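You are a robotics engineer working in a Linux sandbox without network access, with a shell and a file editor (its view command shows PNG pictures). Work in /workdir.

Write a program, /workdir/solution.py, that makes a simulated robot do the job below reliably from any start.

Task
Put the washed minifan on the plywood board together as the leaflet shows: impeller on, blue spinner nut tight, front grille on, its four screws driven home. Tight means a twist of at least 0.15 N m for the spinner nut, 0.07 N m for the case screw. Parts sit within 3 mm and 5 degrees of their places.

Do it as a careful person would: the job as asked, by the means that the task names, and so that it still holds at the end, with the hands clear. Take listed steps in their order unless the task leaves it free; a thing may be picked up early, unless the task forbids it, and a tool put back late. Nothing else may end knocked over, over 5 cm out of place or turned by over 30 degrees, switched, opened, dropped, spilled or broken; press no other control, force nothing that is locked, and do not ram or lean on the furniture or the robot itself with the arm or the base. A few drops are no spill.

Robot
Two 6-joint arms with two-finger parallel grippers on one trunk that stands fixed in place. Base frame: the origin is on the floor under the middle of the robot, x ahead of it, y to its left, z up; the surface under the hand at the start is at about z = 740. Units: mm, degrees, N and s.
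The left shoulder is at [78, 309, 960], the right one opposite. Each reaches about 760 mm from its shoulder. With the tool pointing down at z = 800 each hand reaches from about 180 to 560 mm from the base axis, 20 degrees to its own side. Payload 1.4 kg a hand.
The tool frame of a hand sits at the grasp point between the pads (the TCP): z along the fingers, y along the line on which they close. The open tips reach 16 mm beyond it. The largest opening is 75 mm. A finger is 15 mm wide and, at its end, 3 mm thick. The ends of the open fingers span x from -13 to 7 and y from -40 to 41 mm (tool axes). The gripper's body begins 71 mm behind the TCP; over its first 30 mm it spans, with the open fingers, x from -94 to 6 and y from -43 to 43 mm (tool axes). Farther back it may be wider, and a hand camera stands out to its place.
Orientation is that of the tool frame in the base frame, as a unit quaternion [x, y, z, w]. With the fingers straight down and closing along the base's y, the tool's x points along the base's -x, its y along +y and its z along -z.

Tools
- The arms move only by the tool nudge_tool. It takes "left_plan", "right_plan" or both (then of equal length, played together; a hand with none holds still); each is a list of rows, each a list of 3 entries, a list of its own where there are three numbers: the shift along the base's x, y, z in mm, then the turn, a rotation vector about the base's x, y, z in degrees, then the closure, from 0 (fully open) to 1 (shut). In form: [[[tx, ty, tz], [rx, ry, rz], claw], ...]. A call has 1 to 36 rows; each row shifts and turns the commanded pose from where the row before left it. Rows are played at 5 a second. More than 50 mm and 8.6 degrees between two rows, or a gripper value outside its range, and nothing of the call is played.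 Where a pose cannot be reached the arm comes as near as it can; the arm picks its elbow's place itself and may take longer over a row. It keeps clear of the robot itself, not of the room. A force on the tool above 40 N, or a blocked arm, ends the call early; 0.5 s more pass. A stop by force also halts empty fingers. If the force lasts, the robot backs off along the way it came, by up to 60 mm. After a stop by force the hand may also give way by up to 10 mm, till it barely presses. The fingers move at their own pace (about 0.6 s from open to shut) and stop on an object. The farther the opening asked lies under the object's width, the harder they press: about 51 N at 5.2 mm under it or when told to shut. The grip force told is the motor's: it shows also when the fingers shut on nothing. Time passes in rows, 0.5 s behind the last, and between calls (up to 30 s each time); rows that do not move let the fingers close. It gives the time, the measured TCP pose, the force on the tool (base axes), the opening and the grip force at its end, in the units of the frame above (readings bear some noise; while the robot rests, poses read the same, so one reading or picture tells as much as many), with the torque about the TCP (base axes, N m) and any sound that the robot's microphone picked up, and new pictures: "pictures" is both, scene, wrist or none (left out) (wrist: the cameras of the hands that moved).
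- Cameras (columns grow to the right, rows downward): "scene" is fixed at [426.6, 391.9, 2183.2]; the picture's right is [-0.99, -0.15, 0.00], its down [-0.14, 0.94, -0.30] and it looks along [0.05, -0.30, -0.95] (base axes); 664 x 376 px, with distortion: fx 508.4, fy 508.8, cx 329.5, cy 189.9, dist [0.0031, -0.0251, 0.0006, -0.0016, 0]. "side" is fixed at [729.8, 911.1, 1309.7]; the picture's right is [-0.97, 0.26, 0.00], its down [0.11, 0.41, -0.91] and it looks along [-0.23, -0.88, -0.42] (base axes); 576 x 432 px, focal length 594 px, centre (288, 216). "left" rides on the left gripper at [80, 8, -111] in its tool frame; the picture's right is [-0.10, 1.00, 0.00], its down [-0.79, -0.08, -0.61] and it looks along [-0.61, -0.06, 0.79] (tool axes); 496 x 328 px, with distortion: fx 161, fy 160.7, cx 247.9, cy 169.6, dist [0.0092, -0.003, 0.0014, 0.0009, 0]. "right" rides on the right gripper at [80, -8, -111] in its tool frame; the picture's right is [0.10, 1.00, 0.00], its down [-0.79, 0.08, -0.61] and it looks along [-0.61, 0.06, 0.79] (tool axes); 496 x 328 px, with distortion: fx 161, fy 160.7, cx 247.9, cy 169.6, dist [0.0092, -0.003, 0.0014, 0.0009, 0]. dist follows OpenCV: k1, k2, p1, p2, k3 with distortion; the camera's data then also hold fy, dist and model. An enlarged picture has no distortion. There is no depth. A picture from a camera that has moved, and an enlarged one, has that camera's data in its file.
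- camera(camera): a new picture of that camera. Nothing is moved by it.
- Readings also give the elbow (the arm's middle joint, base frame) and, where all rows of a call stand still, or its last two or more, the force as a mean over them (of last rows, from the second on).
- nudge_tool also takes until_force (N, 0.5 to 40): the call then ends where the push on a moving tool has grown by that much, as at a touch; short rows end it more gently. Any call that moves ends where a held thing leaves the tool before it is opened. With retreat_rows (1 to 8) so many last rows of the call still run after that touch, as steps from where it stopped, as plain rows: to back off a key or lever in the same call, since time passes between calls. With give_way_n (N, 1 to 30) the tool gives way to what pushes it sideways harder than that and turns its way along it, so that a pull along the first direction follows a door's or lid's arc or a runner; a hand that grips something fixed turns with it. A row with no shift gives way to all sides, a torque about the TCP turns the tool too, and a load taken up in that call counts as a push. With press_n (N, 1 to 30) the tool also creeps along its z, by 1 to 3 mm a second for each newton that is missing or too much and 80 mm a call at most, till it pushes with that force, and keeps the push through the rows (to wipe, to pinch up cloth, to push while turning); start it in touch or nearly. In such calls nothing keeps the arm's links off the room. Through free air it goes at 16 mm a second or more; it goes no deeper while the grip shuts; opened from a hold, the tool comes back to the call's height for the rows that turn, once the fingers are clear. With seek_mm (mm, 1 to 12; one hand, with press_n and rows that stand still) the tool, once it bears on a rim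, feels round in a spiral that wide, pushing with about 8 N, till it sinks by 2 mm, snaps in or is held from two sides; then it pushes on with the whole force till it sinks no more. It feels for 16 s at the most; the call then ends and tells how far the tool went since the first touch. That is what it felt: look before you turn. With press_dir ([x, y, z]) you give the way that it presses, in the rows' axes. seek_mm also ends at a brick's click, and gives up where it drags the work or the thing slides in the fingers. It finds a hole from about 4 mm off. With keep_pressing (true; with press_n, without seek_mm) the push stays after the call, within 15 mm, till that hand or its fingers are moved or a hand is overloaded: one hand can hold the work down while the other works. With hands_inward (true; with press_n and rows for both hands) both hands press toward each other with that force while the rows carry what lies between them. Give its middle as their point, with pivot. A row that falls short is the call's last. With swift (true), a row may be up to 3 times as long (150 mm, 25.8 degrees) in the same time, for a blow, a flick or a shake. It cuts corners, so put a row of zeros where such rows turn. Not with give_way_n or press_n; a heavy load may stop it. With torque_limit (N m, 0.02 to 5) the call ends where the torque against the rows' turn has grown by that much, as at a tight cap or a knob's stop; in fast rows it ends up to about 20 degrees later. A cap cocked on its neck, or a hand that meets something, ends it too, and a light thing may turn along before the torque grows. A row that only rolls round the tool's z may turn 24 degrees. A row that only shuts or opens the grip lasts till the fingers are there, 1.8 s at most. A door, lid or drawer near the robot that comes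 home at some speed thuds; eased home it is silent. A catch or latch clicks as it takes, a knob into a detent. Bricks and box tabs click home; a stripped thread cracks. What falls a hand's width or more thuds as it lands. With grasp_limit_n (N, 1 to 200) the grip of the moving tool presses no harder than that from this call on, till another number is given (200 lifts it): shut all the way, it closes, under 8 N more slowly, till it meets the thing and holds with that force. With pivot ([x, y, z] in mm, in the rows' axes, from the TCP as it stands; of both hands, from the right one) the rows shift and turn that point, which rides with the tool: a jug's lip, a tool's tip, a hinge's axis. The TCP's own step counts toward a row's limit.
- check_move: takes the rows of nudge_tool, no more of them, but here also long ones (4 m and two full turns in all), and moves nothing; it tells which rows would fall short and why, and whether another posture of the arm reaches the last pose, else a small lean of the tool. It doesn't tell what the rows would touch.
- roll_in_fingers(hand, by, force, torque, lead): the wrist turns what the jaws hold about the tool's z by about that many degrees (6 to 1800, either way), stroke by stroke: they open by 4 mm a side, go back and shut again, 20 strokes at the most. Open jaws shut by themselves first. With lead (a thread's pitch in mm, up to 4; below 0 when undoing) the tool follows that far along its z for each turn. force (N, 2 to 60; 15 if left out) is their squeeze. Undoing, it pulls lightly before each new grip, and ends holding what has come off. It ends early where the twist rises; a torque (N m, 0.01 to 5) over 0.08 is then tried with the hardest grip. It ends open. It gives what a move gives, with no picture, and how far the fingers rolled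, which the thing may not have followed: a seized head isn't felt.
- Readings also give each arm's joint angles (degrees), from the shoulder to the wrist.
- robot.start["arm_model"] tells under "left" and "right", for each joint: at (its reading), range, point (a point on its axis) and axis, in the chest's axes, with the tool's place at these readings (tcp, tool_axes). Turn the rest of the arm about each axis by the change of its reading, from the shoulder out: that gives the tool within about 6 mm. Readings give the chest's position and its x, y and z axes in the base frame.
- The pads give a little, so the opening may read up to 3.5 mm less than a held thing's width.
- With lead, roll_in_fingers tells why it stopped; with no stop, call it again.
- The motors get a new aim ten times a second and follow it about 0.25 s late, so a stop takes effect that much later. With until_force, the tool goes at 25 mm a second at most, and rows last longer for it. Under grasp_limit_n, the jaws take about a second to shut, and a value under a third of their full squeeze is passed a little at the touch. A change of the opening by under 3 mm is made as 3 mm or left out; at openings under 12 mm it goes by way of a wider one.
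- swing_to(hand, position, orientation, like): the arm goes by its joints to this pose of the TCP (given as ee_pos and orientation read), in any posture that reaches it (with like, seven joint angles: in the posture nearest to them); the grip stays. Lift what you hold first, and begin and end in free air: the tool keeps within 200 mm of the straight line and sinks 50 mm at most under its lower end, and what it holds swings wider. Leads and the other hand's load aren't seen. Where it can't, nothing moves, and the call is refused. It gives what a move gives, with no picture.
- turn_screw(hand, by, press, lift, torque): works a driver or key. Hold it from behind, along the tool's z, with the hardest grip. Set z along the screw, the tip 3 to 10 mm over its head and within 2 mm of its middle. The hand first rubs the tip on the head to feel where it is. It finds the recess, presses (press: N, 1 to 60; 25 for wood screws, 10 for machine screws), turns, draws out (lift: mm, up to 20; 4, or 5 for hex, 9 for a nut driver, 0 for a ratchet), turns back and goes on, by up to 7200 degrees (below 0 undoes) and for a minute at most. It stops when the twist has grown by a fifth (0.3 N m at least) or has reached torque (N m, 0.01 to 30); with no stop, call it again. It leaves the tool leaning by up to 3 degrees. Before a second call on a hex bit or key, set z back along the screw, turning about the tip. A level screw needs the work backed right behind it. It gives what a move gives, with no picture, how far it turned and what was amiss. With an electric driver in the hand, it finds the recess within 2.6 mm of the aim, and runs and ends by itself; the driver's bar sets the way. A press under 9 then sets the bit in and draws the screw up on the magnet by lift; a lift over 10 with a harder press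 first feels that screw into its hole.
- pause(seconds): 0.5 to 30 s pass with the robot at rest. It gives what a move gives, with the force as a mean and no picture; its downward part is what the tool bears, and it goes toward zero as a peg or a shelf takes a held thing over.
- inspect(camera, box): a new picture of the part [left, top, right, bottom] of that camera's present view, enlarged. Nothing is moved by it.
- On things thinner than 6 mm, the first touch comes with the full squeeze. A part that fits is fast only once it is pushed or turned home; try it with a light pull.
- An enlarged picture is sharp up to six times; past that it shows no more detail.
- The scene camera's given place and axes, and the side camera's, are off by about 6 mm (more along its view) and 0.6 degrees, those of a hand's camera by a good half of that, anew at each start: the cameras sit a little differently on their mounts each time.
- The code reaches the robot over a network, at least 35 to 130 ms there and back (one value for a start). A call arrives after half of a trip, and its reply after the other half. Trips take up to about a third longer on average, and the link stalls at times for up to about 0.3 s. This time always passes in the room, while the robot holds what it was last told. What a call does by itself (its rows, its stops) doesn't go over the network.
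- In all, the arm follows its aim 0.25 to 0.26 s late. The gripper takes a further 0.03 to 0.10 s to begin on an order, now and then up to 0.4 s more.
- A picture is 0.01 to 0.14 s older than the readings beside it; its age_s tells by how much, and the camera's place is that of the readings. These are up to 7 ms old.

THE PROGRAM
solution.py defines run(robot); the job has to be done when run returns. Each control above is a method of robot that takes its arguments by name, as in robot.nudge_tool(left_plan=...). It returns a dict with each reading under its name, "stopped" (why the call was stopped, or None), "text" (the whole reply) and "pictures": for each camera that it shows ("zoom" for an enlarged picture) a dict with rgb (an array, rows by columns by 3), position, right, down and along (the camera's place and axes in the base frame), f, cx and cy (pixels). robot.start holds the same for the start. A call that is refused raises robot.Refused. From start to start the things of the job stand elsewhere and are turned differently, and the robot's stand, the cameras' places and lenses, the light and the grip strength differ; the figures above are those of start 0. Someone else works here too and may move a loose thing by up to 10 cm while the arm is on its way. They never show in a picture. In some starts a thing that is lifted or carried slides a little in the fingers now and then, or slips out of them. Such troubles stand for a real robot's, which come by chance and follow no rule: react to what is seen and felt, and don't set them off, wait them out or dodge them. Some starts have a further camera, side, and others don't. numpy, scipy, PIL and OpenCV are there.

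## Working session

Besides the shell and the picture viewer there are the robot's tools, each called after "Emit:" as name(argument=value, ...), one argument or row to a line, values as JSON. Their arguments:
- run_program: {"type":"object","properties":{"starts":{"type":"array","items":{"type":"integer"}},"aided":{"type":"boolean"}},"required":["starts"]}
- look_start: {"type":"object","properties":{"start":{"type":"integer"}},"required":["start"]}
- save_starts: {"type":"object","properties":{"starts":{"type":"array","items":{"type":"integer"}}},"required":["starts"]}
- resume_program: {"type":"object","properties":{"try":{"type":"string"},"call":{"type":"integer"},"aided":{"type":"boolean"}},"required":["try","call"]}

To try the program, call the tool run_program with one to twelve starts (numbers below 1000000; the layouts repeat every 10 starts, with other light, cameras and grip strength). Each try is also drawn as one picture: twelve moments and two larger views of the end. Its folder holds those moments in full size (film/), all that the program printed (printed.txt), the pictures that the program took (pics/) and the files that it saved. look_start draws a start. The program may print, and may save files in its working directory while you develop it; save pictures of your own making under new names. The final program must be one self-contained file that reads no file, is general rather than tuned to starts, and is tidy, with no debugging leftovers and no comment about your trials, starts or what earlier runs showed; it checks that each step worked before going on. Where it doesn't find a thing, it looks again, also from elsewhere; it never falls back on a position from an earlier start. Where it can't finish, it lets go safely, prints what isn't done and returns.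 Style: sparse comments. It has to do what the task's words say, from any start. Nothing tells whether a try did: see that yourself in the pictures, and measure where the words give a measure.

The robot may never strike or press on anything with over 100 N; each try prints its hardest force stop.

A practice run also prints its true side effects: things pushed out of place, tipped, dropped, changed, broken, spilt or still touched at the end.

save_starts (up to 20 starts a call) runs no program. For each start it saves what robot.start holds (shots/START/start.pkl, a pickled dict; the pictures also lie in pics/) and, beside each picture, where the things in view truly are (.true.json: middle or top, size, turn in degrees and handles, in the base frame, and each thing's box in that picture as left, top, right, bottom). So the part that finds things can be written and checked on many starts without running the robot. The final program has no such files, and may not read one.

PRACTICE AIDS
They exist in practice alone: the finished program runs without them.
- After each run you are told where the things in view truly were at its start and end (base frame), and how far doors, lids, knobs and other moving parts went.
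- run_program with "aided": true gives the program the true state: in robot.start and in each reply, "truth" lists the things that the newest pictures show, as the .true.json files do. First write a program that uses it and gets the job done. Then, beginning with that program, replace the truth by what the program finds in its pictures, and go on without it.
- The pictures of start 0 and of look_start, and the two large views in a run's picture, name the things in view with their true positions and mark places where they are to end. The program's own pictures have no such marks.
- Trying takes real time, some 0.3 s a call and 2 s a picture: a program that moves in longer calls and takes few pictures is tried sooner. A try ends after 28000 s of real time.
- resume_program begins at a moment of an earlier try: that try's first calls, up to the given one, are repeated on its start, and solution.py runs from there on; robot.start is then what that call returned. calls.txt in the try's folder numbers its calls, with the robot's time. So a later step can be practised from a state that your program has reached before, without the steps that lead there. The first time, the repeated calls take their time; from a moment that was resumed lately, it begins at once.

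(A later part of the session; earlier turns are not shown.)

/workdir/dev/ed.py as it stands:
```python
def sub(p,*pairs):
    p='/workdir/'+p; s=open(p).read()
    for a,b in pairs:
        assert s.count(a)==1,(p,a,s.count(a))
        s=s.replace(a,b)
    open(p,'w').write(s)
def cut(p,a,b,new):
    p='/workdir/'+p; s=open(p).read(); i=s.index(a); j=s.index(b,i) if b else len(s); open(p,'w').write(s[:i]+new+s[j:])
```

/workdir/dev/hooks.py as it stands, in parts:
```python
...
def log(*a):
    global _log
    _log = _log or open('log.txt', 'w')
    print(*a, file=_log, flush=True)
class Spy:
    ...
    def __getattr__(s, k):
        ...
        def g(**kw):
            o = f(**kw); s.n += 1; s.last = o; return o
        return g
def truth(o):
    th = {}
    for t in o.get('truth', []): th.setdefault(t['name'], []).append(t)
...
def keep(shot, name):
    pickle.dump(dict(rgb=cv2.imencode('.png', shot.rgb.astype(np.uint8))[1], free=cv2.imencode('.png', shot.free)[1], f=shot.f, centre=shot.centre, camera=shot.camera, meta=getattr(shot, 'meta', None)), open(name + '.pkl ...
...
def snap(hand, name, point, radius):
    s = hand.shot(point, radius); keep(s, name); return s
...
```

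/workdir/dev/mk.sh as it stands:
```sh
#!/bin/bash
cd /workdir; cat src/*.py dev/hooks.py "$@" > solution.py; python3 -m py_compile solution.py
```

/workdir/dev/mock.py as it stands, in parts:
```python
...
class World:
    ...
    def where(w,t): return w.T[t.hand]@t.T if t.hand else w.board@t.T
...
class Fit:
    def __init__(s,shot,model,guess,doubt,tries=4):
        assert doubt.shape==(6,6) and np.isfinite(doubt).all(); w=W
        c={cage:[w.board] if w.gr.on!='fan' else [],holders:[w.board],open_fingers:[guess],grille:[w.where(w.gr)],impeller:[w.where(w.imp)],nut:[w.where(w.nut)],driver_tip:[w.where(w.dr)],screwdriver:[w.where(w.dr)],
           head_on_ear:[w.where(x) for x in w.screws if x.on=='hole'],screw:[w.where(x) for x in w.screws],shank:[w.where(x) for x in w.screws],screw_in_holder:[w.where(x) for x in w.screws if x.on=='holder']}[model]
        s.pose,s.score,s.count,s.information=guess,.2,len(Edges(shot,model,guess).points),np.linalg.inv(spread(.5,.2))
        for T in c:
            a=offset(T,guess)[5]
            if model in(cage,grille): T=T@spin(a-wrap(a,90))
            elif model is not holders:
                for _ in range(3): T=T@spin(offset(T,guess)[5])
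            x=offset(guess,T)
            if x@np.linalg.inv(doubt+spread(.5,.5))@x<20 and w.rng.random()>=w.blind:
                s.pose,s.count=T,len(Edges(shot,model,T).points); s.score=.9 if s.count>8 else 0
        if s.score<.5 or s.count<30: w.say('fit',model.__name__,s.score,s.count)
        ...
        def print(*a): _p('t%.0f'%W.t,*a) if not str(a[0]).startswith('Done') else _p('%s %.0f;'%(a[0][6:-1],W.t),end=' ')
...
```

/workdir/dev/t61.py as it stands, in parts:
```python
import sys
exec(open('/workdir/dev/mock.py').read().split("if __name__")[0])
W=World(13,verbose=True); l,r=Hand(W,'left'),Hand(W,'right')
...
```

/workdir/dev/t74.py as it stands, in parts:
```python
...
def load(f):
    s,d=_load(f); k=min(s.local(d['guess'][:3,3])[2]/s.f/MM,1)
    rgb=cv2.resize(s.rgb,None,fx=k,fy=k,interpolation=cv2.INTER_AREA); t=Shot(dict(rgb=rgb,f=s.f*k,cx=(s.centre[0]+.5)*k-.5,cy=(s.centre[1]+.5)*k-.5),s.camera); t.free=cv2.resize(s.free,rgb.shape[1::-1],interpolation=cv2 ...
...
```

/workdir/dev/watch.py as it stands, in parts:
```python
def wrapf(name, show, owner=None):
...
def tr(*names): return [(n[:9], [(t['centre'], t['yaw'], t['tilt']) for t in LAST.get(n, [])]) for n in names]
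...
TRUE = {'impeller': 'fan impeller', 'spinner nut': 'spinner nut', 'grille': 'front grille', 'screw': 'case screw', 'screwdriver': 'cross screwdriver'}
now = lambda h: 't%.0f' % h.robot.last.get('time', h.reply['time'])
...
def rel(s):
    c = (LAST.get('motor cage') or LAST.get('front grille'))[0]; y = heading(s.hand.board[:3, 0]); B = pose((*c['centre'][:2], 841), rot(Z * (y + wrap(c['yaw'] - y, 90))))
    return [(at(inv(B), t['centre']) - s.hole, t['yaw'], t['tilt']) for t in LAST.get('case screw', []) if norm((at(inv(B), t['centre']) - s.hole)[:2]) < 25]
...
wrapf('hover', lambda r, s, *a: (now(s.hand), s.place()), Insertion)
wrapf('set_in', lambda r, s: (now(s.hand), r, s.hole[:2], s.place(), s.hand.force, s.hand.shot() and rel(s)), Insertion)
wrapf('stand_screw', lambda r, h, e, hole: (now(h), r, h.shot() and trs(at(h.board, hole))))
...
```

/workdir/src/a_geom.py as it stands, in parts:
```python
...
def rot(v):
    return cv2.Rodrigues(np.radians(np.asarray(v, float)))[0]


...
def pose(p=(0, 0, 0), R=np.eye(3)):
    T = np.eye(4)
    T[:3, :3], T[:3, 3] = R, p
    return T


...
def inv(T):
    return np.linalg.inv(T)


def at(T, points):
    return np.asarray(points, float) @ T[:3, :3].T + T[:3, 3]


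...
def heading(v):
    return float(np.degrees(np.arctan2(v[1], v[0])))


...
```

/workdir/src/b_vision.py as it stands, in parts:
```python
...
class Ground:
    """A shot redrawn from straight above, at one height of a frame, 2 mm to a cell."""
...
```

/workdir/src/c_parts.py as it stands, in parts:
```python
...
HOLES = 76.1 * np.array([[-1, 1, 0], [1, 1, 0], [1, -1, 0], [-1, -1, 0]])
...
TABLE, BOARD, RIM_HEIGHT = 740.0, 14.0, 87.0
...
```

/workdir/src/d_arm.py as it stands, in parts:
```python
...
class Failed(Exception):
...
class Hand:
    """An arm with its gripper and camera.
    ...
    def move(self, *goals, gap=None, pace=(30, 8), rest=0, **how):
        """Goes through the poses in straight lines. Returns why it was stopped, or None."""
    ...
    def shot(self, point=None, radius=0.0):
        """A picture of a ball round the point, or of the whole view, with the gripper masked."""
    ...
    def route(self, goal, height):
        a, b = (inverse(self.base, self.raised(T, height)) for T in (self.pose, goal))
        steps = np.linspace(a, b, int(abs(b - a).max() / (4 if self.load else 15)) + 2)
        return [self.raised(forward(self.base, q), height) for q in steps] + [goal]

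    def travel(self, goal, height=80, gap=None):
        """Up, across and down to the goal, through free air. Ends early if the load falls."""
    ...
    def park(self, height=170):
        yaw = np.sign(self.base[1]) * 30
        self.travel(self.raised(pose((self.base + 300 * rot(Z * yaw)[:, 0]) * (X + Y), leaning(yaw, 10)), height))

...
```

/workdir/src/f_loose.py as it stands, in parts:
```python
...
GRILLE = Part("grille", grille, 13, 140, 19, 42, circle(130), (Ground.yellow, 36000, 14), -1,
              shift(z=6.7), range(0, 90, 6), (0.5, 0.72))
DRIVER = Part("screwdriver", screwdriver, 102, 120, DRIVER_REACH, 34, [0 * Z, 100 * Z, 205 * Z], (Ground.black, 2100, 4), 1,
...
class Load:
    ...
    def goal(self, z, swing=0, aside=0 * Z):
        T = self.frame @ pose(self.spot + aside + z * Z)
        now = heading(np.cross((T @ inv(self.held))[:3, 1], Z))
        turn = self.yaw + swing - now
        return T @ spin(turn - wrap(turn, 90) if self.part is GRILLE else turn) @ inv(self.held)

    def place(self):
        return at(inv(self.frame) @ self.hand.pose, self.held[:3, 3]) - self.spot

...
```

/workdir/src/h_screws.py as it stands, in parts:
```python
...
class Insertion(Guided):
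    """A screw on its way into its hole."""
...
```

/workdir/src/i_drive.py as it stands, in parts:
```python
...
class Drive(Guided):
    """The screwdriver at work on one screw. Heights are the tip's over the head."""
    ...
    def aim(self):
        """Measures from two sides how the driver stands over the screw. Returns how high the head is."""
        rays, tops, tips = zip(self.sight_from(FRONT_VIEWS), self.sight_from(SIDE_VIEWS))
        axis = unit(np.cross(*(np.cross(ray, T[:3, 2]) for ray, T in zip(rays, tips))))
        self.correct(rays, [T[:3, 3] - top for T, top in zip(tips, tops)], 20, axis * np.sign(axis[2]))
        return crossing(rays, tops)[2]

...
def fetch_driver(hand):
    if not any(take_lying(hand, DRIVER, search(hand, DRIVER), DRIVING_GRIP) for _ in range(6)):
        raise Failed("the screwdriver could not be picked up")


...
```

```bash
cd /workdir && python3 - <<'E'
exec(open('dev/ed.py').read())
sub('src/f_loose.py',('range(0, 90, 6), (0.5','range(0, 90, 10), (0.5'))
sub('dev/mock.py',('screw:[w.where(x) for x in w.screws],shank:[w.where(x) for x in w.screws]','fallen_screw:[w.where(x) for x in w.screws],screw_over_ear:[w.where(x) for x in w.screws],ear:[w.board@pose(h,rot(Z*heading(h))) for h in HOLES]'),('elif model is not holders:','elif model not in (holders,ear):'))
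sub('dev/hooks.py',('o = f(**kw); s.n += 1; s.last = o; return o','''o = f(**kw); s.n += 1; s.last = o
            if k == 'check_move' and 'fall short' in o['text']: log('   check', s.n, len(list(kw.values())[0]), o['text'][:170].replace('\\n', ' '))
            return o'''))
sub('dev/watch.py',("wrapf('set_in',","wrapf('feel_in', lambda r, s, *a: (now(s.hand), s.place(), s.hand.force), Insertion)\n_feel = Insertion.feel_in\ndef _lfeel(s, *a):\n    s.hand.shot(at(s.frame, s.spot), 20)\n    try: log('>> landed', s.place(), s.hand.force, rel(s))\n    except Exception: log('>> landed', s.place(), s.hand.force)\n    return _feel(s, *a)\nInsertion.feel_in = _lfeel\nwrapf('set_in',"))
E
cat > dev/e33.py <<'E'
_run = run
DROPS = {}
_travel = Hand.travel
def _dtravel(s, goal, height=80, gap=None):
    if s.robot.last.get('time', 0) > LIMIT[0]: LIMIT[0] += 200; raise Failed('time')
    if s.load and DROPS.get(s.load.part.name):
        k = DROPS[s.load.part.name].pop(0)
        if k is not None:
            r = s.route(goal, height); s.move(*r[:max(int(len(r) * k), 1)]); s.move(gap=s.load.part.opening, rest=2); s.move(gap=0, rest=3)
            snap(s, 'drop_%d' % s.robot.n, None, 0); log('>> DROPPED', s.load.part.name, at(inv(s.board), s.pose[:3, 3]), tr(TRUE[s.load.part.name]))
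            return 'left the tool'
    return _travel(s, goal, height, gap)
Hand.travel = _dtravel
_ground = Ground.__init__
def _kground(s, shot, frame, z, *a):
    _ground(s, shot, frame, z, *a); _n[0] += 1; keep(shot, 'g%03d_%d' % (_n[0], z))
Ground.__init__ = _kground
LIMIT = [760]
def run(robot):
    global drive_screws
    robot = Spy(robot); rng = np.random.default_rng(int(abs(sum(robot.start['pictures']['scene']['position'])) * 10))
    def drive_screws(hand, eye):
        fetch_driver(hand); s = hand.load = Drive(hand, eye, HOLES[2]); hand.travel(s.goal(18, 45), -RIM_HEIGHT); s.aim(); eye.park()
    if rng.random() < .5: DROPS['screw'] = int(rng.integers(4)) * [None] + [rng.random() * .35]
    log('START', DROPS)
    _run(robot)
E
dev/mk.sh dev/watch.py dev/e33.py; (OMP_NUM_THREADS=1 python3 dev/mock.py "range(0,10,2)" > /tmp/m1.txt 2>&1 &  OMP_NUM_THREADS=1 python3 dev/mock.py "range(1,10,2)" "slip=.15,catch=.1,blind=.03" > /tmp/m2.txt 2>&1; wait); cut -c1-330 /tmp/m1.txt /tmp/m2.txt
```

```text
== start 0
board in reach 40; impeller on 77; spinner nut tight 279; grille on 313; screws in 478; screws driven home 1788; left hand empty 1788; left hand clear 1789; right hand empty 1801; board back 1857; screwdriver back 1863; right hand clear 1867; 
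  sim 1867 s, 1293 calls, 289 pics, cpu 28 board [-2.   0.5  0.   0.   0.  -0. ] driver [-0.  -2.  -0.4] [-41.0, -11.0, 0.0, -80.0, -8.5, -8.5, -8.5, -8.5]
== start 2
board in reach 41; impeller on 78; spinner nut tight 279; grille on 314; screws in 456; screws driven home 1806; left hand empty 1806; left hand clear 1807; right hand empty 1822; board back 1880; screwdriver back 1886; right hand clear 1889; 
  sim 1889 s, 1303 calls, 293 pics, cpu 29 board [-1.5  1.5  0.   0.   0.  -0. ] driver [-0.1 -1.5 -1.4] [-41.0, -11.0, 0.0, -80.0, -8.5, -8.5, -8.5, -8.5]
== start 4
board in reach 42; impeller on 80; spinner nut tight 283; grille on 316; screws in 477; screws driven home 1782; left hand empty 1782; left hand clear 1783; right hand empty 1795; board back 1852; screwdriver back 1858; right hand clear 1862; 
  sim 1862 s, 1297 calls, 289 pics, cpu 28 board [-1.9  0.9  0.   0.   0.   0. ] driver [-0.  -1.9 -1. ] [-41.0, -11.0, 0.0, -80.0, -8.5, -8.5, -8.5, -8.5]
== start 6
board in reach 43; impeller on 79; spinner nut tight 280; grille on 313; screws in 459; screws driven home 1803; left hand empty 1803; left hand clear 1804; right hand empty 1820; board back 1879; screwdriver back 1885; right hand clear 1888; 
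  sim 1888 s, 1305 calls, 293 pics, cpu 29 board [-1.5  1.3  0.   0.   0.  -0. ] driver [-0.1 -1.5 -1.2] [-41.0, -11.0, 0.0, -80.0, -8.5, -8.5, -8.5, -8.5]
== start 8
board in reach 40; impeller on 78; spinner nut tight 283; grille on 316; screws in 476; screws driven home 1785; left hand empty 1785; left hand clear 1786; right hand empty 1798; board back 1853; screwdriver back 1859; right hand clear 1862; 
  sim 1862 s, 1300 calls, 289 pics, cpu 28 board [-1.8  1.1  0.   0.   0.  -0. ] driver [-0.  -1.8 -1.1] [-41.0, -11.0, 0.0, -80.0, -8.5, -8.5, -8.5, -8.5]
== start 1
board in reach 41; impeller on 88; spinner nut tight 310; grille on 344; screws in 532; screws driven home 1883; left hand empty 1883; left hand clear 1884; right hand empty 1896; board back 1950; screwdriver back 1956; right hand clear 1960; 
  sim 1960 s, 1374 calls, 318 pics, cpu 30 board [-0.1 -0.1  0.   0.   0.   0. ] driver [-0.  -0.1 -0.1] [-41.0, -11.0, 0.0, -80.0, -8.5, -8.5, -8.5, -8.5]
== start 3
board in reach 48; impeller on 84; spinner nut tight 284; grille on 316; screws in 624; screws driven home 1984; left hand empty 1984; left hand clear 1985; right hand empty 2001; board back 2063; screwdriver back 2069; right hand clear 2073; 
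  sim 2073 s, 1445 calls, 352 pics, cpu 31 board [ 0.1 -0.1  0.   0.   0.  -0. ] driver [0.  0.1 0.1] [-41.0, -11.0, 0.0, -80.0, -8.5, -8.5, -8.5, -8.5]
== start 5
board in reach 40; impeller on 87; spinner nut tight 291; grille on 353; screws in 556; screws driven home 1893; left hand empty 1893; left hand clear 1894; right hand empty 1906; t1931    !! short right trunk [ 109.7 -304.7  927.8] ['restore_board', 'return_driver', 'move_lying', 'lay', 'travel']
board back 1971; screwdriver back 1977; right hand clear 1980; 
  sim 1980 s, 1398 calls, 320 pics, cpu 31 board [-1.9  0.9  0.   0.   0.  -0. ] driver [-0.  -1.9 -0.8] [-41.0, -11.0, 0.0, -80.0, -8.5, -8.5, -8.5, -8.5]
== start 7
board in reach 44; impeller on 91; spinner nut tight 310; grille on 353; screws in 559; screws driven home 1914; left hand empty 1914; left hand clear 1916; right hand empty 1931; board back 1992; screwdriver back 1998; right hand clear 2001; 
  sim 2001 s, 1390 calls, 322 pics, cpu 30 board [-1.5  1.5  0.   0.   0.   0. ] driver [-0.1 -1.5 -1.5] [-41.0, -11.0, 0.0, -80.0, -8.5, -8.5, -8.5, -8.5]
== start 9
board in reach 45; impeller on 111; spinner nut tight 322; grille on 356; screws in 766; screws driven home 2135; left hand empty 2135; left hand clear 2136; right hand empty 2151; board back 2214; screwdriver back 2220; right hand clear 2223; 
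  sim 2223 s, 1605 calls, 383 pics, cpu 38 board [-0.1  0.   0.   0.   0.  -0.1] driver [ 0.  -0.1  0.4] [-41.0, -11.0, 0.0, -80.0, -8.5, -8.5, -8.5, -8.5]
```

```bash
cd /workdir && cat > solution.py <<'E'
import time
def run(robot):
    a = time.time()
    robot.pause(seconds=8)
    print(a, time.time())
E
```

```text
(no output)
```

Emit:
run_program(
  starts=[0],
  aided=true,
)

```text
start 0: the program ran to its end; ended at 9 s after 1 calls; force stops 0; side effects: none; picture: runs/035_start0/film.png
truly, at the start (base frame, mm): fan impeller middle [490.0, -245.0, 769.0], turned -139.0 degrees; front grille middle [790.0, 112.0, 773.0], turned -139.0 degrees; spinner nut middle [606.0, 134.0, 763.0], turned -139.0 degrees; case screw middle [386.0, -70.0, 773.0], turned -139.0 degrees; case screw middle [384.0, -138.0, 773.0], turned -139.0 degrees; case screw middle [352.0, -100.0, 773.0], turned -139.0 degrees; cross screwdriver middle [353.0, -263.0, 769.0], turned -49.0 degrees; motor cage middle [606.0, -58.0, 797.0], turned -139.0 degrees; fan board middle [600.0, -51.0, 780.0], turned -139.0 degrees; perfume box middle [140.0, -479.0, 758.0], turned -142.0 degrees; hair oil box middle [196.0, -543.0, 757.0], turned -137.0 degrees
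truly, at the end (base frame, mm): fan impeller middle [490.0, -245.0, 769.0], turned -139.0 degrees; front grille middle [790.0, 112.0, 773.0], turned -139.0 degrees; spinner nut middle [606.0, 134.0, 763.0], turned -139.0 degrees; case screw middle [386.0, -70.0, 773.0], turned -139.0 degrees; case screw middle [384.0, -138.0, 773.0], turned -139.0 degrees; case screw middle [352.0, -100.0, 773.0], turned -139.0 degrees; cross screwdriver middle [353.0, -263.0, 769.0], turned -49.0 degrees; motor cage middle [606.0, -58.0, 797.0], turned -139.0 degrees; fan board middle [600.0, -51.0, 780.0], turned -139.0 degrees; perfume box middle [140.0, -479.0, 758.0], turned -142.0 degrees; hair oil box middle [196.0, -543.0, 757.0], turned -137.0 degrees
1799029726.6406078 1799029734.3162684
```

Emit:
run_program(
  starts=[1],
  aided=true,
)

```text
start 1: the program ran to its end; ended at 9 s after 1 calls; force stops 0; side effects: none; picture: runs/036_start1/film.png
truly, at the start (base frame, mm): fan impeller middle [491.0, -222.0, 769.0], turned -138.0 degrees; front grille middle [784.0, 140.0, 773.0], turned -138.0 degrees; spinner nut middle [580.0, 155.0, 763.0], turned 47.0 degrees; case screw middle [417.0, -87.0, 773.0], turned -138.0 degrees; case screw middle [384.0, -49.0, 773.0], turned -138.0 degrees; case screw middle [384.0, -117.0, 773.0], turned -138.0 degrees; case screw middle [350.0, -79.0, 773.0], turned -138.0 degrees; cross screwdriver middle [355.0, -243.0, 769.0], turned -48.0 degrees; motor cage middle [603.0, -33.0, 797.0], turned -138.0 degrees; perfume box middle [146.0, -462.0, 758.0], turned -141.0 degrees; fan board middle [598.0, -26.0, 780.0], turned -138.0 degrees
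truly, at the end (base frame, mm): fan impeller middle [491.0, -222.0, 769.0], turned -138.0 degrees; front grille middle [784.0, 140.0, 773.0], turned -138.0 degrees; spinner nut middle [580.0, 155.0, 763.0], turned 47.0 degrees; case screw middle [417.0, -87.0, 773.0], turned -138.0 degrees; case screw middle [384.0, -49.0, 773.0], turned -138.0 degrees; case screw middle [384.0, -117.0, 773.0], turned -138.0 degrees; case screw middle [350.0, -79.0, 773.0], turned -138.0 degrees; cross screwdriver middle [355.0, -243.0, 769.0], turned -48.0 degrees; motor cage middle [603.0, -33.0, 797.0], turned -138.0 degrees; perfume box middle [146.0, -462.0, 758.0], turned -141.0 degrees; fan board middle [598.0, -26.0, 780.0], turned -138.0 degrees
1799029760.6391532 1799029765.6805973
```

```bash
cd /workdir && dev/mk.sh dev/watch.py dev/e33.py && cp -r src old/src_037
```

```text
(no output)
```

Emit:
run_program(
  starts=[20,21,22,23,24,25,26,27,28,29,30,33],
  aided=true,
)

```text
start 20: the program ran to its end; ended at 760 s after 587 calls; force stops 0; side effects: none; picture: runs/037_start20/film.png
truly, at the start (base frame, mm): fan impeller middle [490.0, -245.0, 769.0], turned -139.0 degrees; front grille middle [790.0, 112.0, 773.0], turned -139.0 degrees; spinner nut middle [606.0, 134.0, 763.0], turned -139.0 degrees; case screw middle [418.0, -108.0, 773.0], turned -139.0 degrees; case screw middle [386.0, -70.0, 773.0], turned -139.0 degrees; case screw middle [384.0, -138.0, 773.0], turned -139.0 degrees; case screw middle [352.0, -100.0, 773.0], turned -139.0 degrees; cross screwdriver middle [353.0, -263.0, 769.0], turned -49.0 degrees; motor cage middle [606.0, -58.0, 797.0], turned -139.0 degrees; fan board middle [600.0, -51.0,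 780.0], turned -139.0 degrees; perfume box middle [140.0, -479.0, 758.0], turned -142.0 degrees
truly, at the end (base frame, mm): fan impeller middle [607.0, -45.0, 815.0], turned -118.0 degrees; front grille middle [607.0, -45.0, 854.0], turned -141.0 degrees; spinner nut middle [606.0, -46.0, 839.0], turned -136.0 degrees; case screw middle [596.0, -153.0, 846.0], turned -168.0 degrees; case screw middle [499.0, -35.0, 846.0], turned -176.0 degrees; hair oil box middle [196.0, -543.0, 757.0], turned -137.0 degrees; serum box middle [251.0, -608.0, 755.0], turned -136.0 degrees; perfume box middle [140.0, -479.0, 758.0], turned -142.0 degrees; cross screwdriver middle [355.0, -253.0, 769.0], turned -50.0 degrees; mascara box middle [307.0, -672.0, 751.0], turned -134.0 degrees; night cream box middle [105.0, -621.0, 760.0], turned -132.0 degrees; powder box middle [160.0, -686.0, 751.0], turned -145.0 degrees; lipstick box middle [215.0, -750.0, 752.0], turned -143.0 degrees
Done: board in reach.
Done: impeller on.
Done: spinner nut tight.
Done: grille on.
Done: screws in.
Done: screws driven home.
Done: left hand empty.
Done: left hand clear.
Done: right hand empty.
Done: board back.
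Done: screwdriver back.
Done: right hand clear.

start 21: the program ran to its end; ended at 802 s after 633 calls; force stops 0; side effects: none; picture: runs/037_start21/film.png
truly, at the start (base frame, mm): fan impeller middle [491.0, -222.0, 769.0], turned -138.0 degrees; front grille middle [784.0, 140.0, 773.0], turned -138.0 degrees; spinner nut middle [580.0, 155.0, 763.0], turned 47.0 degrees; case screw middle [384.0, -49.0, 773.0], turned -138.0 degrees; case screw middle [384.0, -117.0, 773.0], turned -138.0 degrees; case screw middle [350.0, -79.0, 773.0], turned -138.0 degrees; cross screwdriver middle [355.0, -242.0, 769.0], turned -48.0 degrees; motor cage middle [603.0, -33.0, 797.0], turned -138.0 degrees; fan board middle [598.0, -26.0, 780.0], turned -138.0 degrees; perfume box middle [146.0, -462.0, 758.0], turned -141.0 degrees
truly, at the end (base frame, mm): fan impeller middle [608.0, -22.0, 815.0], turned 99.0 degrees; front grille middle [608.0, -21.0, 854.0], turned -139.0 degrees; spinner nut middle [608.0, -21.0, 839.0], turned 62.0 degrees; case screw middle [501.0, -15.0, 846.0], turned 171.0 degrees; case screw middle [615.0, 86.0, 846.0], turned -127.0 degrees; case screw middle [601.0, -129.0, 846.0], turned 179.0 degrees; hair oil box middle [203.0, -526.0, 757.0], turned -136.0 degrees; serum box middle [260.0, -589.0, 755.0], turned -135.0 degrees; perfume box middle [146.0, -462.0, 758.0], turned -141.0 degrees; cross screwdriver middle [368.0, -241.0, 769.0], turned -50.0 degrees; mascara box middle [316.0, -652.0, 751.0], turned -133.0 degrees; night cream box middle [113.0, -605.0, 760.0], turned -131.0 degrees; powder box middle [170.0, -669.0, 751.0], turned -144.0 degrees; soap box middle [57.0, -542.0, 754.0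], turned -134.0 degrees; lipstick box middle [227.0, -732.0, 752.0], turned -142.0 degrees
Done: board in reach.
Done: impeller on.
Done: spinner nut tight.
Done: grille on.
Done: screws in.
Done: screws driven home.
Done: left hand empty.
Done: left hand clear.
Done: right hand empty.
Done: board back.
Done: screwdriver back.
Done: right hand clear.

start 22: the program ran to its end; ended at 820 s after 674 calls; force stops 0; side effects: none; picture: runs/037_start22/film.png
truly, at the start (base frame, mm): fan impeller middle [661.0, -109.0, 769.0], turned -76.0 degrees; front grille middle [480.0, 321.0, 773.0], turned -76.0 degrees; spinner nut middle [377.0, 149.0, 763.0], turned -9.0 degrees; case screw middle [507.0, -110.0, 773.0], turned -76.0 degrees; case screw middle [458.0, -122.0, 773.0], turned -76.0 degrees; case screw middle [517.0, -154.0, 773.0], turned -76.0 degrees; case screw middle [469.0, -166.0, 773.0], turned -76.0 degrees; motor cage middle [547.0, 80.0, 797.0], turned -76.0 degrees; fan board middle [539.0, 78.0, 780.0], turned -76.0 degrees; cross screwdriver middle [615.0, -238.0, 769.0], turned 14.0 degrees
truly, at the end (base frame, mm): fan impeller middle [542.0, 86.0, 815.0], turned -51.0 degrees; front grille middle [542.0, 85.0, 854.0], turned -76.0 degrees; spinner nut middle [542.0, 86.0, 839.0], turned 17.0 degrees; case screw middle [598.0, 177.0, 846.0], turned -61.0 degrees; case screw middle [450.0, 141.0, 846.0], turned -64.0 degrees; case screw middle [634.0, 30.0, 846.0], turned -66.0 degrees; case screw middle [486.0, -6.0, 846.0], turned -56.0 degrees; cross screwdriver middle [622.0, -225.0, 769.0], turned 14.0 degrees
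Done: board in reach.
Done: impeller on.
Done: spinner nut tight.
Done: grille on.
Done: screws in.
Done: screws driven home.
Done: left hand empty.
Done: left hand clear.
Done: right hand empty.
Done: board back.
Done: screwdriver back.
Done: right hand clear.

start 23: the program ran to its end; ended at 737 s after 532 calls; force stops 0; side effects: none; picture: runs/037_start23/film.png
truly, at the start (base frame, mm): fan impeller middle [656.0, -106.0, 769.0], turned -95.0 degrees; front grille middle [625.0, 359.0, 773.0], turned -95.0 degrees; spinner nut middle [477.0, 247.0, 763.0], turned -95.0 degrees; case screw middle [510.0, -57.0, 773.0], turned -95.0 degrees; case screw middle [460.0, -52.0, 773.0], turned -95.0 degrees; case screw middle [506.0, -102.0, 773.0], turned -95.0 degrees; case screw middle [456.0, -97.0, 773.0], turned -95.0 degrees; cross screwdriver middle [570.0, -214.0, 769.0], turned -5.0 degrees
truly, at the end (base frame, mm): fan impeller middle [610.0, 122.0, 815.0], turned -63.0 degrees; front grille middle [609.0, 122.0, 854.0], turned -95.0 degrees; spinner nut middle [610.0, 122.0, 839.0], turned -68.0 degrees; case screw middle [691.0, 191.0, 846.0], turned -90.0 degrees; case screw middle [679.0, 40.0, 846.0], turned -85.0 degrees; case screw middle [528.0, 52.0, 846.0], turned -80.0 degrees; perfume box middle [566.0, -517.0, 758.0], turned -98.0 degrees; soap box middle [555.0, -636.0, 754.0], turned -91.0 degrees; hair oil box middle [651.0, -525.0, 757.0], turned -93.0 degrees; cross screwdriver middle [585.0, -203.0, 769.0], turned -5.0 degrees
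Done: board in reach.
Done: impeller on.
Done: spinner nut tight.
Done: grille on.
Done: screws in.
Done: screws driven home.
Done: left hand empty.
Done: left hand clear.
Done: right hand empty.
Done: board back.
Done: screwdriver back.
Done: right hand clear.

start 24: the program ran to its end; ended at 674 s after 514 calls; force stops 13, the hardest at 70 N; side effects: none; picture: runs/037_start24/film.png
truly, at the start (base frame, mm): fan impeller middle [525.0, -180.0, 769.0], turned -135.0 degrees; front grille middle [796.0, 199.0, 773.0], turned -135.0 degrees; spinner nut middle [618.0, 223.0, 763.0], turned -77.0 degrees; case screw middle [443.0, -50.0, 773.0], turned -135.0 degrees; case screw middle [407.0, -14.0, 773.0], turned -135.0 degrees; case screw middle [411.0, -82.0, 773.0], turned -135.0 degrees; case screw middle [376.0, -46.0, 773.0], turned -135.0 degrees; cross screwdriver middle [390.0, -209.0, 769.0], turned -45.0 degrees; perfume box middle [195.0, -441.0, 758.0], turned -138.0 degrees; motor cage middle [626.0, 16.0, 797.0], turned -135.0 degrees; fan board middle [620.0, 22.0, 780.0], turned -135.0 degrees; hair oil box middle [255.0, -501.0, 757.0], turned -133.0 degrees
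truly, at the end (base frame, mm): fan impeller middle [609.0, 23.0, 815.0], turned -163.0 degrees; front grille middle [609.0, 24.0, 854.0], turned -134.0 degrees; spinner nut middle [609.0, 23.0, 839.0], turned -95.0 degrees; case screw middle [716.0, 26.0, 846.0], turned -140.0 degrees; case screw middle [606.0, 131.0, 846.0], turned -131.0 degrees; case screw middle [611.0, -84.0, 846.0], turned -147.0 degrees; case screw middle [365.0, -50.0, 773.0], turned -114.0 degrees; hair oil box middle [255.0, -501.0, 757.0], turned -133.0 degrees; serum box middle [316.0, -560.0, 755.0], turned -132.0 degrees; perfume box middle [195.0, -441.0, 758.0], turned -138.0 degrees; mascara box middle [376.0, -620.0, 751.0], turned -130.0 degrees; night cream box middle [171.0, -586.0, 760.0], turned -128.0 degrees; powder box middle [231.0, -646.0, 751.0], turned -141.0 degrees; soap box middle [111.0, -526.0, 754.0], turned -131.0 degrees; cross screwdriver middle [384.0, -213.0, 769.0], turned -43.0 degrees; lipstick box middle [291.0, -706.0, 752.0], turned -139.0 degrees
Done: board in reach.
Done: impeller on.
Done: spinner nut tight.
Done: grille on.
Not done: screws in (the screw was not found).
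Not done: screws driven home.
Done: left hand empty.
Done: left hand clear.
Done: right hand empty.
Done: board back.
Done: screwdriver back.
Done: right hand clear.

start 25: the program ran to its end; ended at 815 s after 618 calls; force stops 0; side effects: none; picture: runs/037_start25/film.png
truly, at the start (base frame, mm): fan impeller middle [497.0, -250.0, 769.0], turned -139.0 degrees; front grille middle [771.0, 85.0, 773.0], turned -140.0 degrees; spinner nut middle [611.0, 130.0, 763.0], turned -139.0 degrees; case screw middle [425.0, -114.0, 773.0], turned -139.0 degrees; case screw middle [392.0, -76.0, 773.0], turned -139.0 degrees; case screw middle [391.0, -143.0, 773.0], turned -139.0 degrees; case screw middle [358.0, -105.0, 773.0], turned -139.0 degrees; cross screwdriver middle [361.0, -268.0, 769.0], turned -49.0 degrees; motor cage middle [612.0, -62.0, 797.0], turned -139.0 degrees; perfume box middle [149.0, -485.0, 758.0], turned -142.0 degrees; fan board middle [607.0, -56.0, 780.0], turned -139.0 degrees; hair oil box middle [204.0, -549.0, 757.0], turned -137.0 degrees
truly, at the end (base frame, mm): fan impeller middle [610.0, -55.0, 815.0], turned -116.0 degrees; front grille middle [611.0, -54.0, 854.0], turned -138.0 degrees; spinner nut middle [611.0, -54.0, 839.0], turned -118.0 degrees; case screw middle [718.0, -60.0, 846.0], turned -124.0 degrees; case screw middle [616.0, 53.0, 846.0], turned -136.0 degrees; case screw middle [605.0, -162.0, 846.0], turned -148.0 degrees; case screw middle [503.0, -49.0, 846.0], turned -171.0 degrees; hair oil box middle [204.0, -549.0, 757.0], turned -137.0 degrees; perfume box middle [149.0, -485.0, 758.0], turned -142.0 degrees; serum box middle [260.0, -613.0, 755.0], turned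 -136.0 degrees; cross screwdriver middle [368.0, -274.0, 769.0], turned -48.0 degrees; mascara box middle [316.0, -678.0, 751.0], turned -134.0 degrees; night cream box middle [114.0, -628.0, 760.0], turned -132.0 degrees; powder box middle [169.0, -692.0, 751.0], turned -145.0 degrees; lipstick box middle [225.0, -756.0, 752.0], turned -143.0 degrees
Done: board in reach.
Done: impeller on.
Done: spinner nut tight.
Done: grille on.
Done: screws in.
Done: screws driven home.
Done: left hand empty.
Done: left hand clear.
Done: right hand empty.
Done: board back.
Done: screwdriver back.
Done: right hand clear.

start 26: the program ran to its end; ended at 769 s after 561 calls; force stops 0; side effects: none; picture: runs/037_start26/film.png
truly, at the start (base frame, mm): fan impeller middle [627.0, -197.0, 769.0], turned -105.0 degrees; front grille middle [671.0, 267.0, 773.0], turned -105.0 degrees; spinner nut middle [507.0, 181.0, 763.0], turned -105.0 degrees; case screw middle [491.0, -125.0, 773.0], turned -105.0 degrees; case screw middle [442.0, -112.0, 773.0], turned -105.0 degrees; case screw middle [479.0, -168.0, 773.0], turned -105.0 degrees; case screw middle [431.0, -156.0, 773.0], turned -105.0 degrees; cross screwdriver middle [525.0, -289.0, 769.0], turned -15.0 degrees; motor cage middle [616.0, 23.0, 797.0], turned -105.0 degrees
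truly, at the end (base frame, mm): fan impeller middle [607.0, 25.0, 815.0], turned -142.0 degrees; front grille middle [608.0, 26.0, 854.0], turned -104.0 degrees; spinner nut middle [607.0, 25.0, 839.0], turned -109.0 degrees; case screw middle [552.0, 117.0, 846.0], turned -91.0 degrees; case screw middle [515.0, -30.0, 846.0], turned -80.0 degrees; case screw middle [663.0, -67.0, 846.0], turned -94.0 degrees; perfume box middle [472.0, -587.0, 758.0], turned -108.0 degrees; cross screwdriver middle [527.0, -289.0, 769.0], turned -14.0 degrees; hair oil box middle [554.0, -609.0, 757.0], turned -103.0 degrees; soap box middle [442.0, -703.0, 754.0], turned -101.0 degrees; night cream box middle [524.0, -725.0, 760.0], turned -98.0 degrees; serum box middle [637.0, -631.0, 755.0], turned -102.0 degrees
Done: board in reach.
Done: impeller on.
Done: spinner nut tight.
Done: grille on.
Done: screws in.
Done: screws driven home.
Done: left hand empty.
Done: left hand clear.
Done: right hand empty.
Done: board back.
Done: screwdriver back.
Done: right hand clear.

start 27: the program ran to its end; ended at 769 s after 538 calls; force stops 0; side effects: none; picture: runs/037_start27/film.png
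truly, at the start (base frame, mm): fan impeller middle [614.0, -230.0, 769.0], turned -101.0 degrees; front grille middle [630.0, 236.0, 773.0], turned -101.0 degrees; spinner nut middle [465.0, 151.0, 763.0], turned -26.0 degrees; case screw middle [425.0, -157.0, 773.0], turned -101.0 degrees; case screw middle [465.0, -211.0, 773.0], turned -101.0 degrees; case screw middle [416.0, -201.0, 773.0], turned -101.0 degrees; cross screwdriver middle [518.0, -328.0, 769.0], turned -11.0 degrees; motor cage middle [590.0, -11.0, 797.0], turned -101.0 degrees; fan board middle [581.0, -9.0, 780.0], turned -101.0 degrees
truly, at the end (base frame, mm): fan impeller middle [589.0, -4.0, 815.0], turned -72.0 degrees; front grille middle [588.0, -4.0, 854.0], turned -102.0 degrees; spinner nut middle [588.0, -4.0, 839.0], turned -2.0 degrees; case screw middle [678.0, 56.0, 846.0], turned -85.0 degrees; case screw middle [499.0, -63.0, 846.0], turned -61.0 degrees; case screw middle [648.0, -93.0, 846.0], turned -98.0 degrees; case screw middle [529.0, 86.0, 846.0], turned -73.0 degrees; cross screwdriver middle [527.0, -323.0, 769.0], turned -11.0 degrees; perfume box middle [484.0, -629.0, 758.0], turned -104.0 degrees; hair oil box middle [567.0, -646.0, 757.0], turned -99.0 degrees; soap box middle [461.0, -747.0, 754.0], turned -97.0 degrees
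Done: board in reach.
Done: impeller on.
Done: spinner nut tight.
Done: grille on.
Done: screws in.
Done: screws driven home.
Done: left hand empty.
Done: left hand clear.
Done: right hand empty.
Done: board back.
Done: screwdriver back.
Done: right hand clear.

start 28: the program ran to its end; ended at 721 s after 587 calls; force stops 1, the hardest at 46 N; side effects: none; picture: runs/037_start28/film.png
truly, at the start (base frame, mm): fan impeller middle [494.0, -202.0, 769.0], turned -137.0 degrees; front grille middle [806.0, 162.0, 773.0], turned -61.0 degrees; spinner nut middle [596.0, 181.0, 763.0], turned -137.0 degrees; case screw middle [418.0, -68.0, 773.0], turned -137.0 degrees; case screw middle [384.0, -32.0, 773.0], turned -137.0 degrees; case screw middle [385.0, -99.0, 773.0], turned -137.0 degrees; case screw middle [351.0, -62.0, 773.0], turned -137.0 degrees; cross screwdriver middle [359.0, -225.0, 769.0], turned -47.0 degrees; perfume box middle [155.0, -449.0, 758.0], turned -140.0 degrees; motor cage middle [603.0, -11.0, 797.0], turned -137.0 degrees; hair oil box middle [212.0, -511.0, 757.0], turned -135.0 degrees; fan board middle [598.0, -4.0, 780.0], turned -137.0 degrees
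truly, at the end (base frame, mm): fan impeller middle [590.0, -5.0, 815.0], turned -114.0 degrees; front grille middle [591.0, -5.0, 854.0], turned -47.0 degrees; spinner nut middle [590.0, -5.0, 839.0], turned -142.0 degrees; case screw middle [594.0, 102.0, 846.0], turned -121.0 degrees; case screw middle [586.0, -112.0, 846.0], turned -150.0 degrees; case screw middle [483.0, -1.0, 846.0], turned -163.0 degrees; hair oil box middle [212.0, -511.0, 757.0], turned -135.0 degrees; serum box middle [270.0, -573.0, 755.0], turned -134.0 degrees; perfume box middle [155.0, -449.0, 758.0], turned -140.0 degrees; mascara box middle [328.0, -636.0, 751.0], turned -132.0 degrees; cross screwdriver middle [352.0, -227.0, 769.0], turned -47.0 degrees; night cream box middle [124.0, -593.0, 760.0], turned -130.0 degrees; powder box middle [182.0, -655.0, 751.0], turned -143.0 degrees; lipstick box middle [240.0, -717.0, 752.0], turned -141.0 degrees
Done: board in reach.
Done: impeller on.
Done: spinner nut tight.
Done: grille on.
Done: screws in.
Done: screws driven home.
Done: left hand empty.
Done: left hand clear.
Done: right hand empty.
Done: board back.
Done: screwdriver back.
Done: right hand clear.

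start 29: the program ran to its end; ended at 725 s after 536 calls; force stops 0; side effects: none; picture: runs/037_start29/film.png
truly, at the start (base frame, mm): fan impeller middle [668.0, -205.0, 769.0], turned -99.0 degrees; front grille middle [664.0, 261.0, 773.0], turned -99.0 degrees; spinner nut middle [510.0, 159.0, 763.0], turned -99.0 degrees; case screw middle [525.0, -147.0, 773.0], turned -99.0 degrees; case screw middle [475.0, -139.0, 773.0], turned -99.0 degrees; case screw middle [518.0, -192.0, 773.0], turned -99.0 degrees; case screw middle [468.0, -184.0, 773.0], turned -99.0 degrees; perfume box middle [554.0, -609.0, 758.0], turned -102.0 degrees; cross screwdriver middle [576.0, -307.0, 769.0], turned -9.0 degrees
truly, at the end (base frame, mm): fan impeller middle [624.0, 6.0, 815.0], turned -74.0 degrees; front grille middle [624.0, 7.0, 854.0], turned -100.0 degrees; spinner nut middle [624.0, 6.0, 839.0], turned -72.0 degrees; case screw middle [712.0, 68.0, 846.0], turned -82.0 degrees; case screw middle [685.0, -82.0, 846.0], turned -92.0 degrees; cross screwdriver middle [566.0, -315.0, 769.0], turned -11.0 degrees; perfume box middle [554.0, -609.0, 758.0], turned -102.0 degrees; soap box middle [535.0, -728.0, 754.0], turned -95.0 degrees; hair oil box middle [638.0, -622.0, 757.0], turned -97.0 degrees
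Done: board in reach.
Done: impeller on.
Done: spinner nut tight.
Done: grille on.
Done: screws in.
Done: screws driven home.
Done: left hand empty.
Done: left hand clear.
Done: right hand empty.
Done: board back.
Done: screwdriver back.
Done: right hand clear.

start 30: the program ran to its end; ended at 875 s after 701 calls; force stops 0; side effects: none; picture: runs/037_start30/film.png
truly, at the start (base frame, mm): fan impeller middle [490.0, -245.0, 769.0], turned -139.0 degrees; front grille middle [790.0, 112.0, 773.0], turned -139.0 degrees; spinner nut middle [606.0, 134.0, 763.0], turned -139.0 degrees; case screw middle [386.0, -70.0, 773.0], turned -139.0 degrees; case screw middle [384.0, -138.0, 773.0], turned -139.0 degrees; case screw middle [352.0, -100.0, 773.0], turned -139.0 degrees; cross screwdriver middle [353.0, -263.0, 769.0], turned -49.0 degrees; motor cage middle [606.0, -58.0, 797.0], turned -139.0 degrees; fan board middle [600.0, -51.0, 780.0], turned -139.0 degrees; perfume box middle [140.0, -479.0, 758.0], turned -142.0 degrees
truly, at the end (base frame, mm): fan impeller middle [605.0, -45.0, 815.0], turned -120.0 degrees; front grille middle [605.0, -44.0, 854.0], turned -141.0 degrees; spinner nut middle [605.0, -45.0, 839.0], turned -138.0 degrees; case screw middle [615.0, 62.0, 846.0], turned -140.0 degrees; case screw middle [498.0, -34.0, 846.0], turned -137.0 degrees; case screw middle [594.0, -152.0, 846.0], turned 153.0 degrees; hair oil box middle [196.0, -543.0, 757.0], turned -137.0 degrees; serum box middle [251.0, -608.0, 755.0], turned -136.0 degrees; perfume box middle [140.0, -479.0, 758.0], turned -142.0 degrees; cross screwdriver middle [356.0, -254.0, 769.0], turned -51.0 degrees; mascara box middle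 [307.0, -672.0, 751.0], turned -134.0 degrees; night cream box middle [105.0, -621.0, 760.0], turned -132.0 degrees; powder box middle [160.0, -686.0, 751.0], turned -145.0 degrees; soap box middle [49.0, -557.0, 754.0], turned -135.0 degrees; lipstick box middle [215.0, -750.0, 752.0], turned -143.0 degrees
Done: board in reach.
Done: impeller on.
Done: spinner nut tight.
Done: grille on.
Done: screws in.
Not done: screws driven home (time).
Done: left hand empty.
Done: left hand clear.
Done: right hand empty.
Done: board back.
Done: screwdriver back.
Done: right hand clear.

start 33: the program ran to its end; ended at 763 s after 565 calls; force stops 0; side effects: none; picture: runs/037_start33/film.png
truly, at the start (base frame, mm): fan impeller middle [656.0, -107.0, 769.0], turned -95.0 degrees; front grille middle [625.0, 358.0, 773.0], turned -95.0 degrees; spinner nut middle [477.0, 247.0, 763.0], turned -95.0 degrees; case screw middle [510.0, -57.0, 773.0], turned -95.0 degrees; case screw middle [460.0, -53.0, 773.0], turned -95.0 degrees; case screw middle [506.0, -102.0, 773.0], turned -95.0 degrees; case screw middle [456.0, -97.0, 773.0], turned -95.0 degrees; perfume box middle [566.0, -517.0, 758.0], turned -98.0 degrees; soap box middle [555.0, -636.0, 754.0], turned -91.0 degrees; cross screwdriver middle [570.0, -214.0, 769.0], turned -5.0 degrees
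truly, at the end (base frame, mm): fan impeller middle [603.0, 113.0, 815.0], turned -57.0 degrees; front grille middle [603.0, 113.0, 854.0], turned -95.0 degrees; spinner nut middle [603.0, 113.0, 839.0], turned -68.0 degrees; case screw middle [520.0, 44.0, 846.0], turned 14.0 degrees; perfume box middle [566.0, -517.0, 758.0], turned -98.0 degrees; soap box middle [555.0, -636.0, 754.0], turned -91.0 degrees; cross screwdriver middle [576.0, -210.0, 769.0], turned -5.0 degrees; hair oil box middle [651.0, -525.0, 757.0], turned -93.0 degrees
Done: board in reach.
Done: impeller on.
Done: spinner nut tight.
Done: grille on.
Done: screws in.
Done: screws driven home.
Done: left hand empty.
Done: left hand clear.
Done: right hand empty.
Done: board back.
Done: screwdriver back.
Done: right hand clear.
```

```bash
cd /workdir; ls; ls src dev; wc src/*.py; ls -d */ | head -50; ls runs 2>/dev/null | tail -20
```

```text
__pycache__
dev
old
pics
runs
shots
solution.py
src
start0
v
dev:
cover.py
crop.py
dm.py
e1.py
e10.py
e11.py
e12.py
e13.py
e14.py
e15.py
e16.py
e17.py
e18.py
e19.py
e2.py
e20.py
e21.py
e22.py
e23.py
e24.py
e3.py
e30.py
e31.py
e32.py
e33.py
e4.py
e5.py
e6.py
e7.py
e8.py
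e9.py
ed.py
hooks.py
kin.py
lg.py
lib0.py
meas.py
mk.sh
mock.py
mont.py
names.py
prep.py
pv.py
rs.sh
t1.py
t10.py
t11.py
t12.py
t13.py
t14.py
t15.py
t16.py
t17.py
t18.py
t19.py
t2.py
t20.py
t21.py
t22.py
t23.py
t24.py
t3.py
t30.py
t31.py
t32.py
t33.py
t34.py
t35.py
t36.py
t37.py
t38.py
t4.py
t40.py
t41.py
t42.py
t5.py
t50.py
t51.py
t52.py
t53.py
t54.py
t6.py
t60.py
t61.py
t62.py
t63.py
t64.py
t65.py
t66.py
t67.py
t7.py
t70.py
t71.py
t72.py
t73.py
t74.py
t75.py
t76.py
t77.py
t78.py
t8.py
t9.py
vz.py
w.py
watch.py

src:
a_geom.py
b_vision.py
c_parts.py
d_arm.py
e_board.py
f_loose.py
g_fan.py
h_screws.py
i_drive.py
j_run.py
   90   276  2040 src/a_geom.py
  263  1761 13594 src/b_vision.py
  172  1149  7638 src/c_parts.py
  266  1798 13366 src/d_arm.py
  189  1210  8526 src/e_board.py
  252  1731 12910 src/f_loose.py
  111   532  4256 src/g_fan.py
  189  1131  8792 src/h_screws.py
  165   863  7085 src/i_drive.py
   40   142  1400 src/j_run.py
 1737 10593 79607 total
__pycache__/
dev/
old/
pics/
runs/
shots/
src/
start0/
v/
034_start4
034_start5
034_start6
034_start7
034_start8
034_start9
035_start0
036_start1
037_start20
037_start21
037_start22
037_start23
037_start24
037_start25
037_start26
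037_start27
037_start28
037_start29
037_start30
037_start33
```

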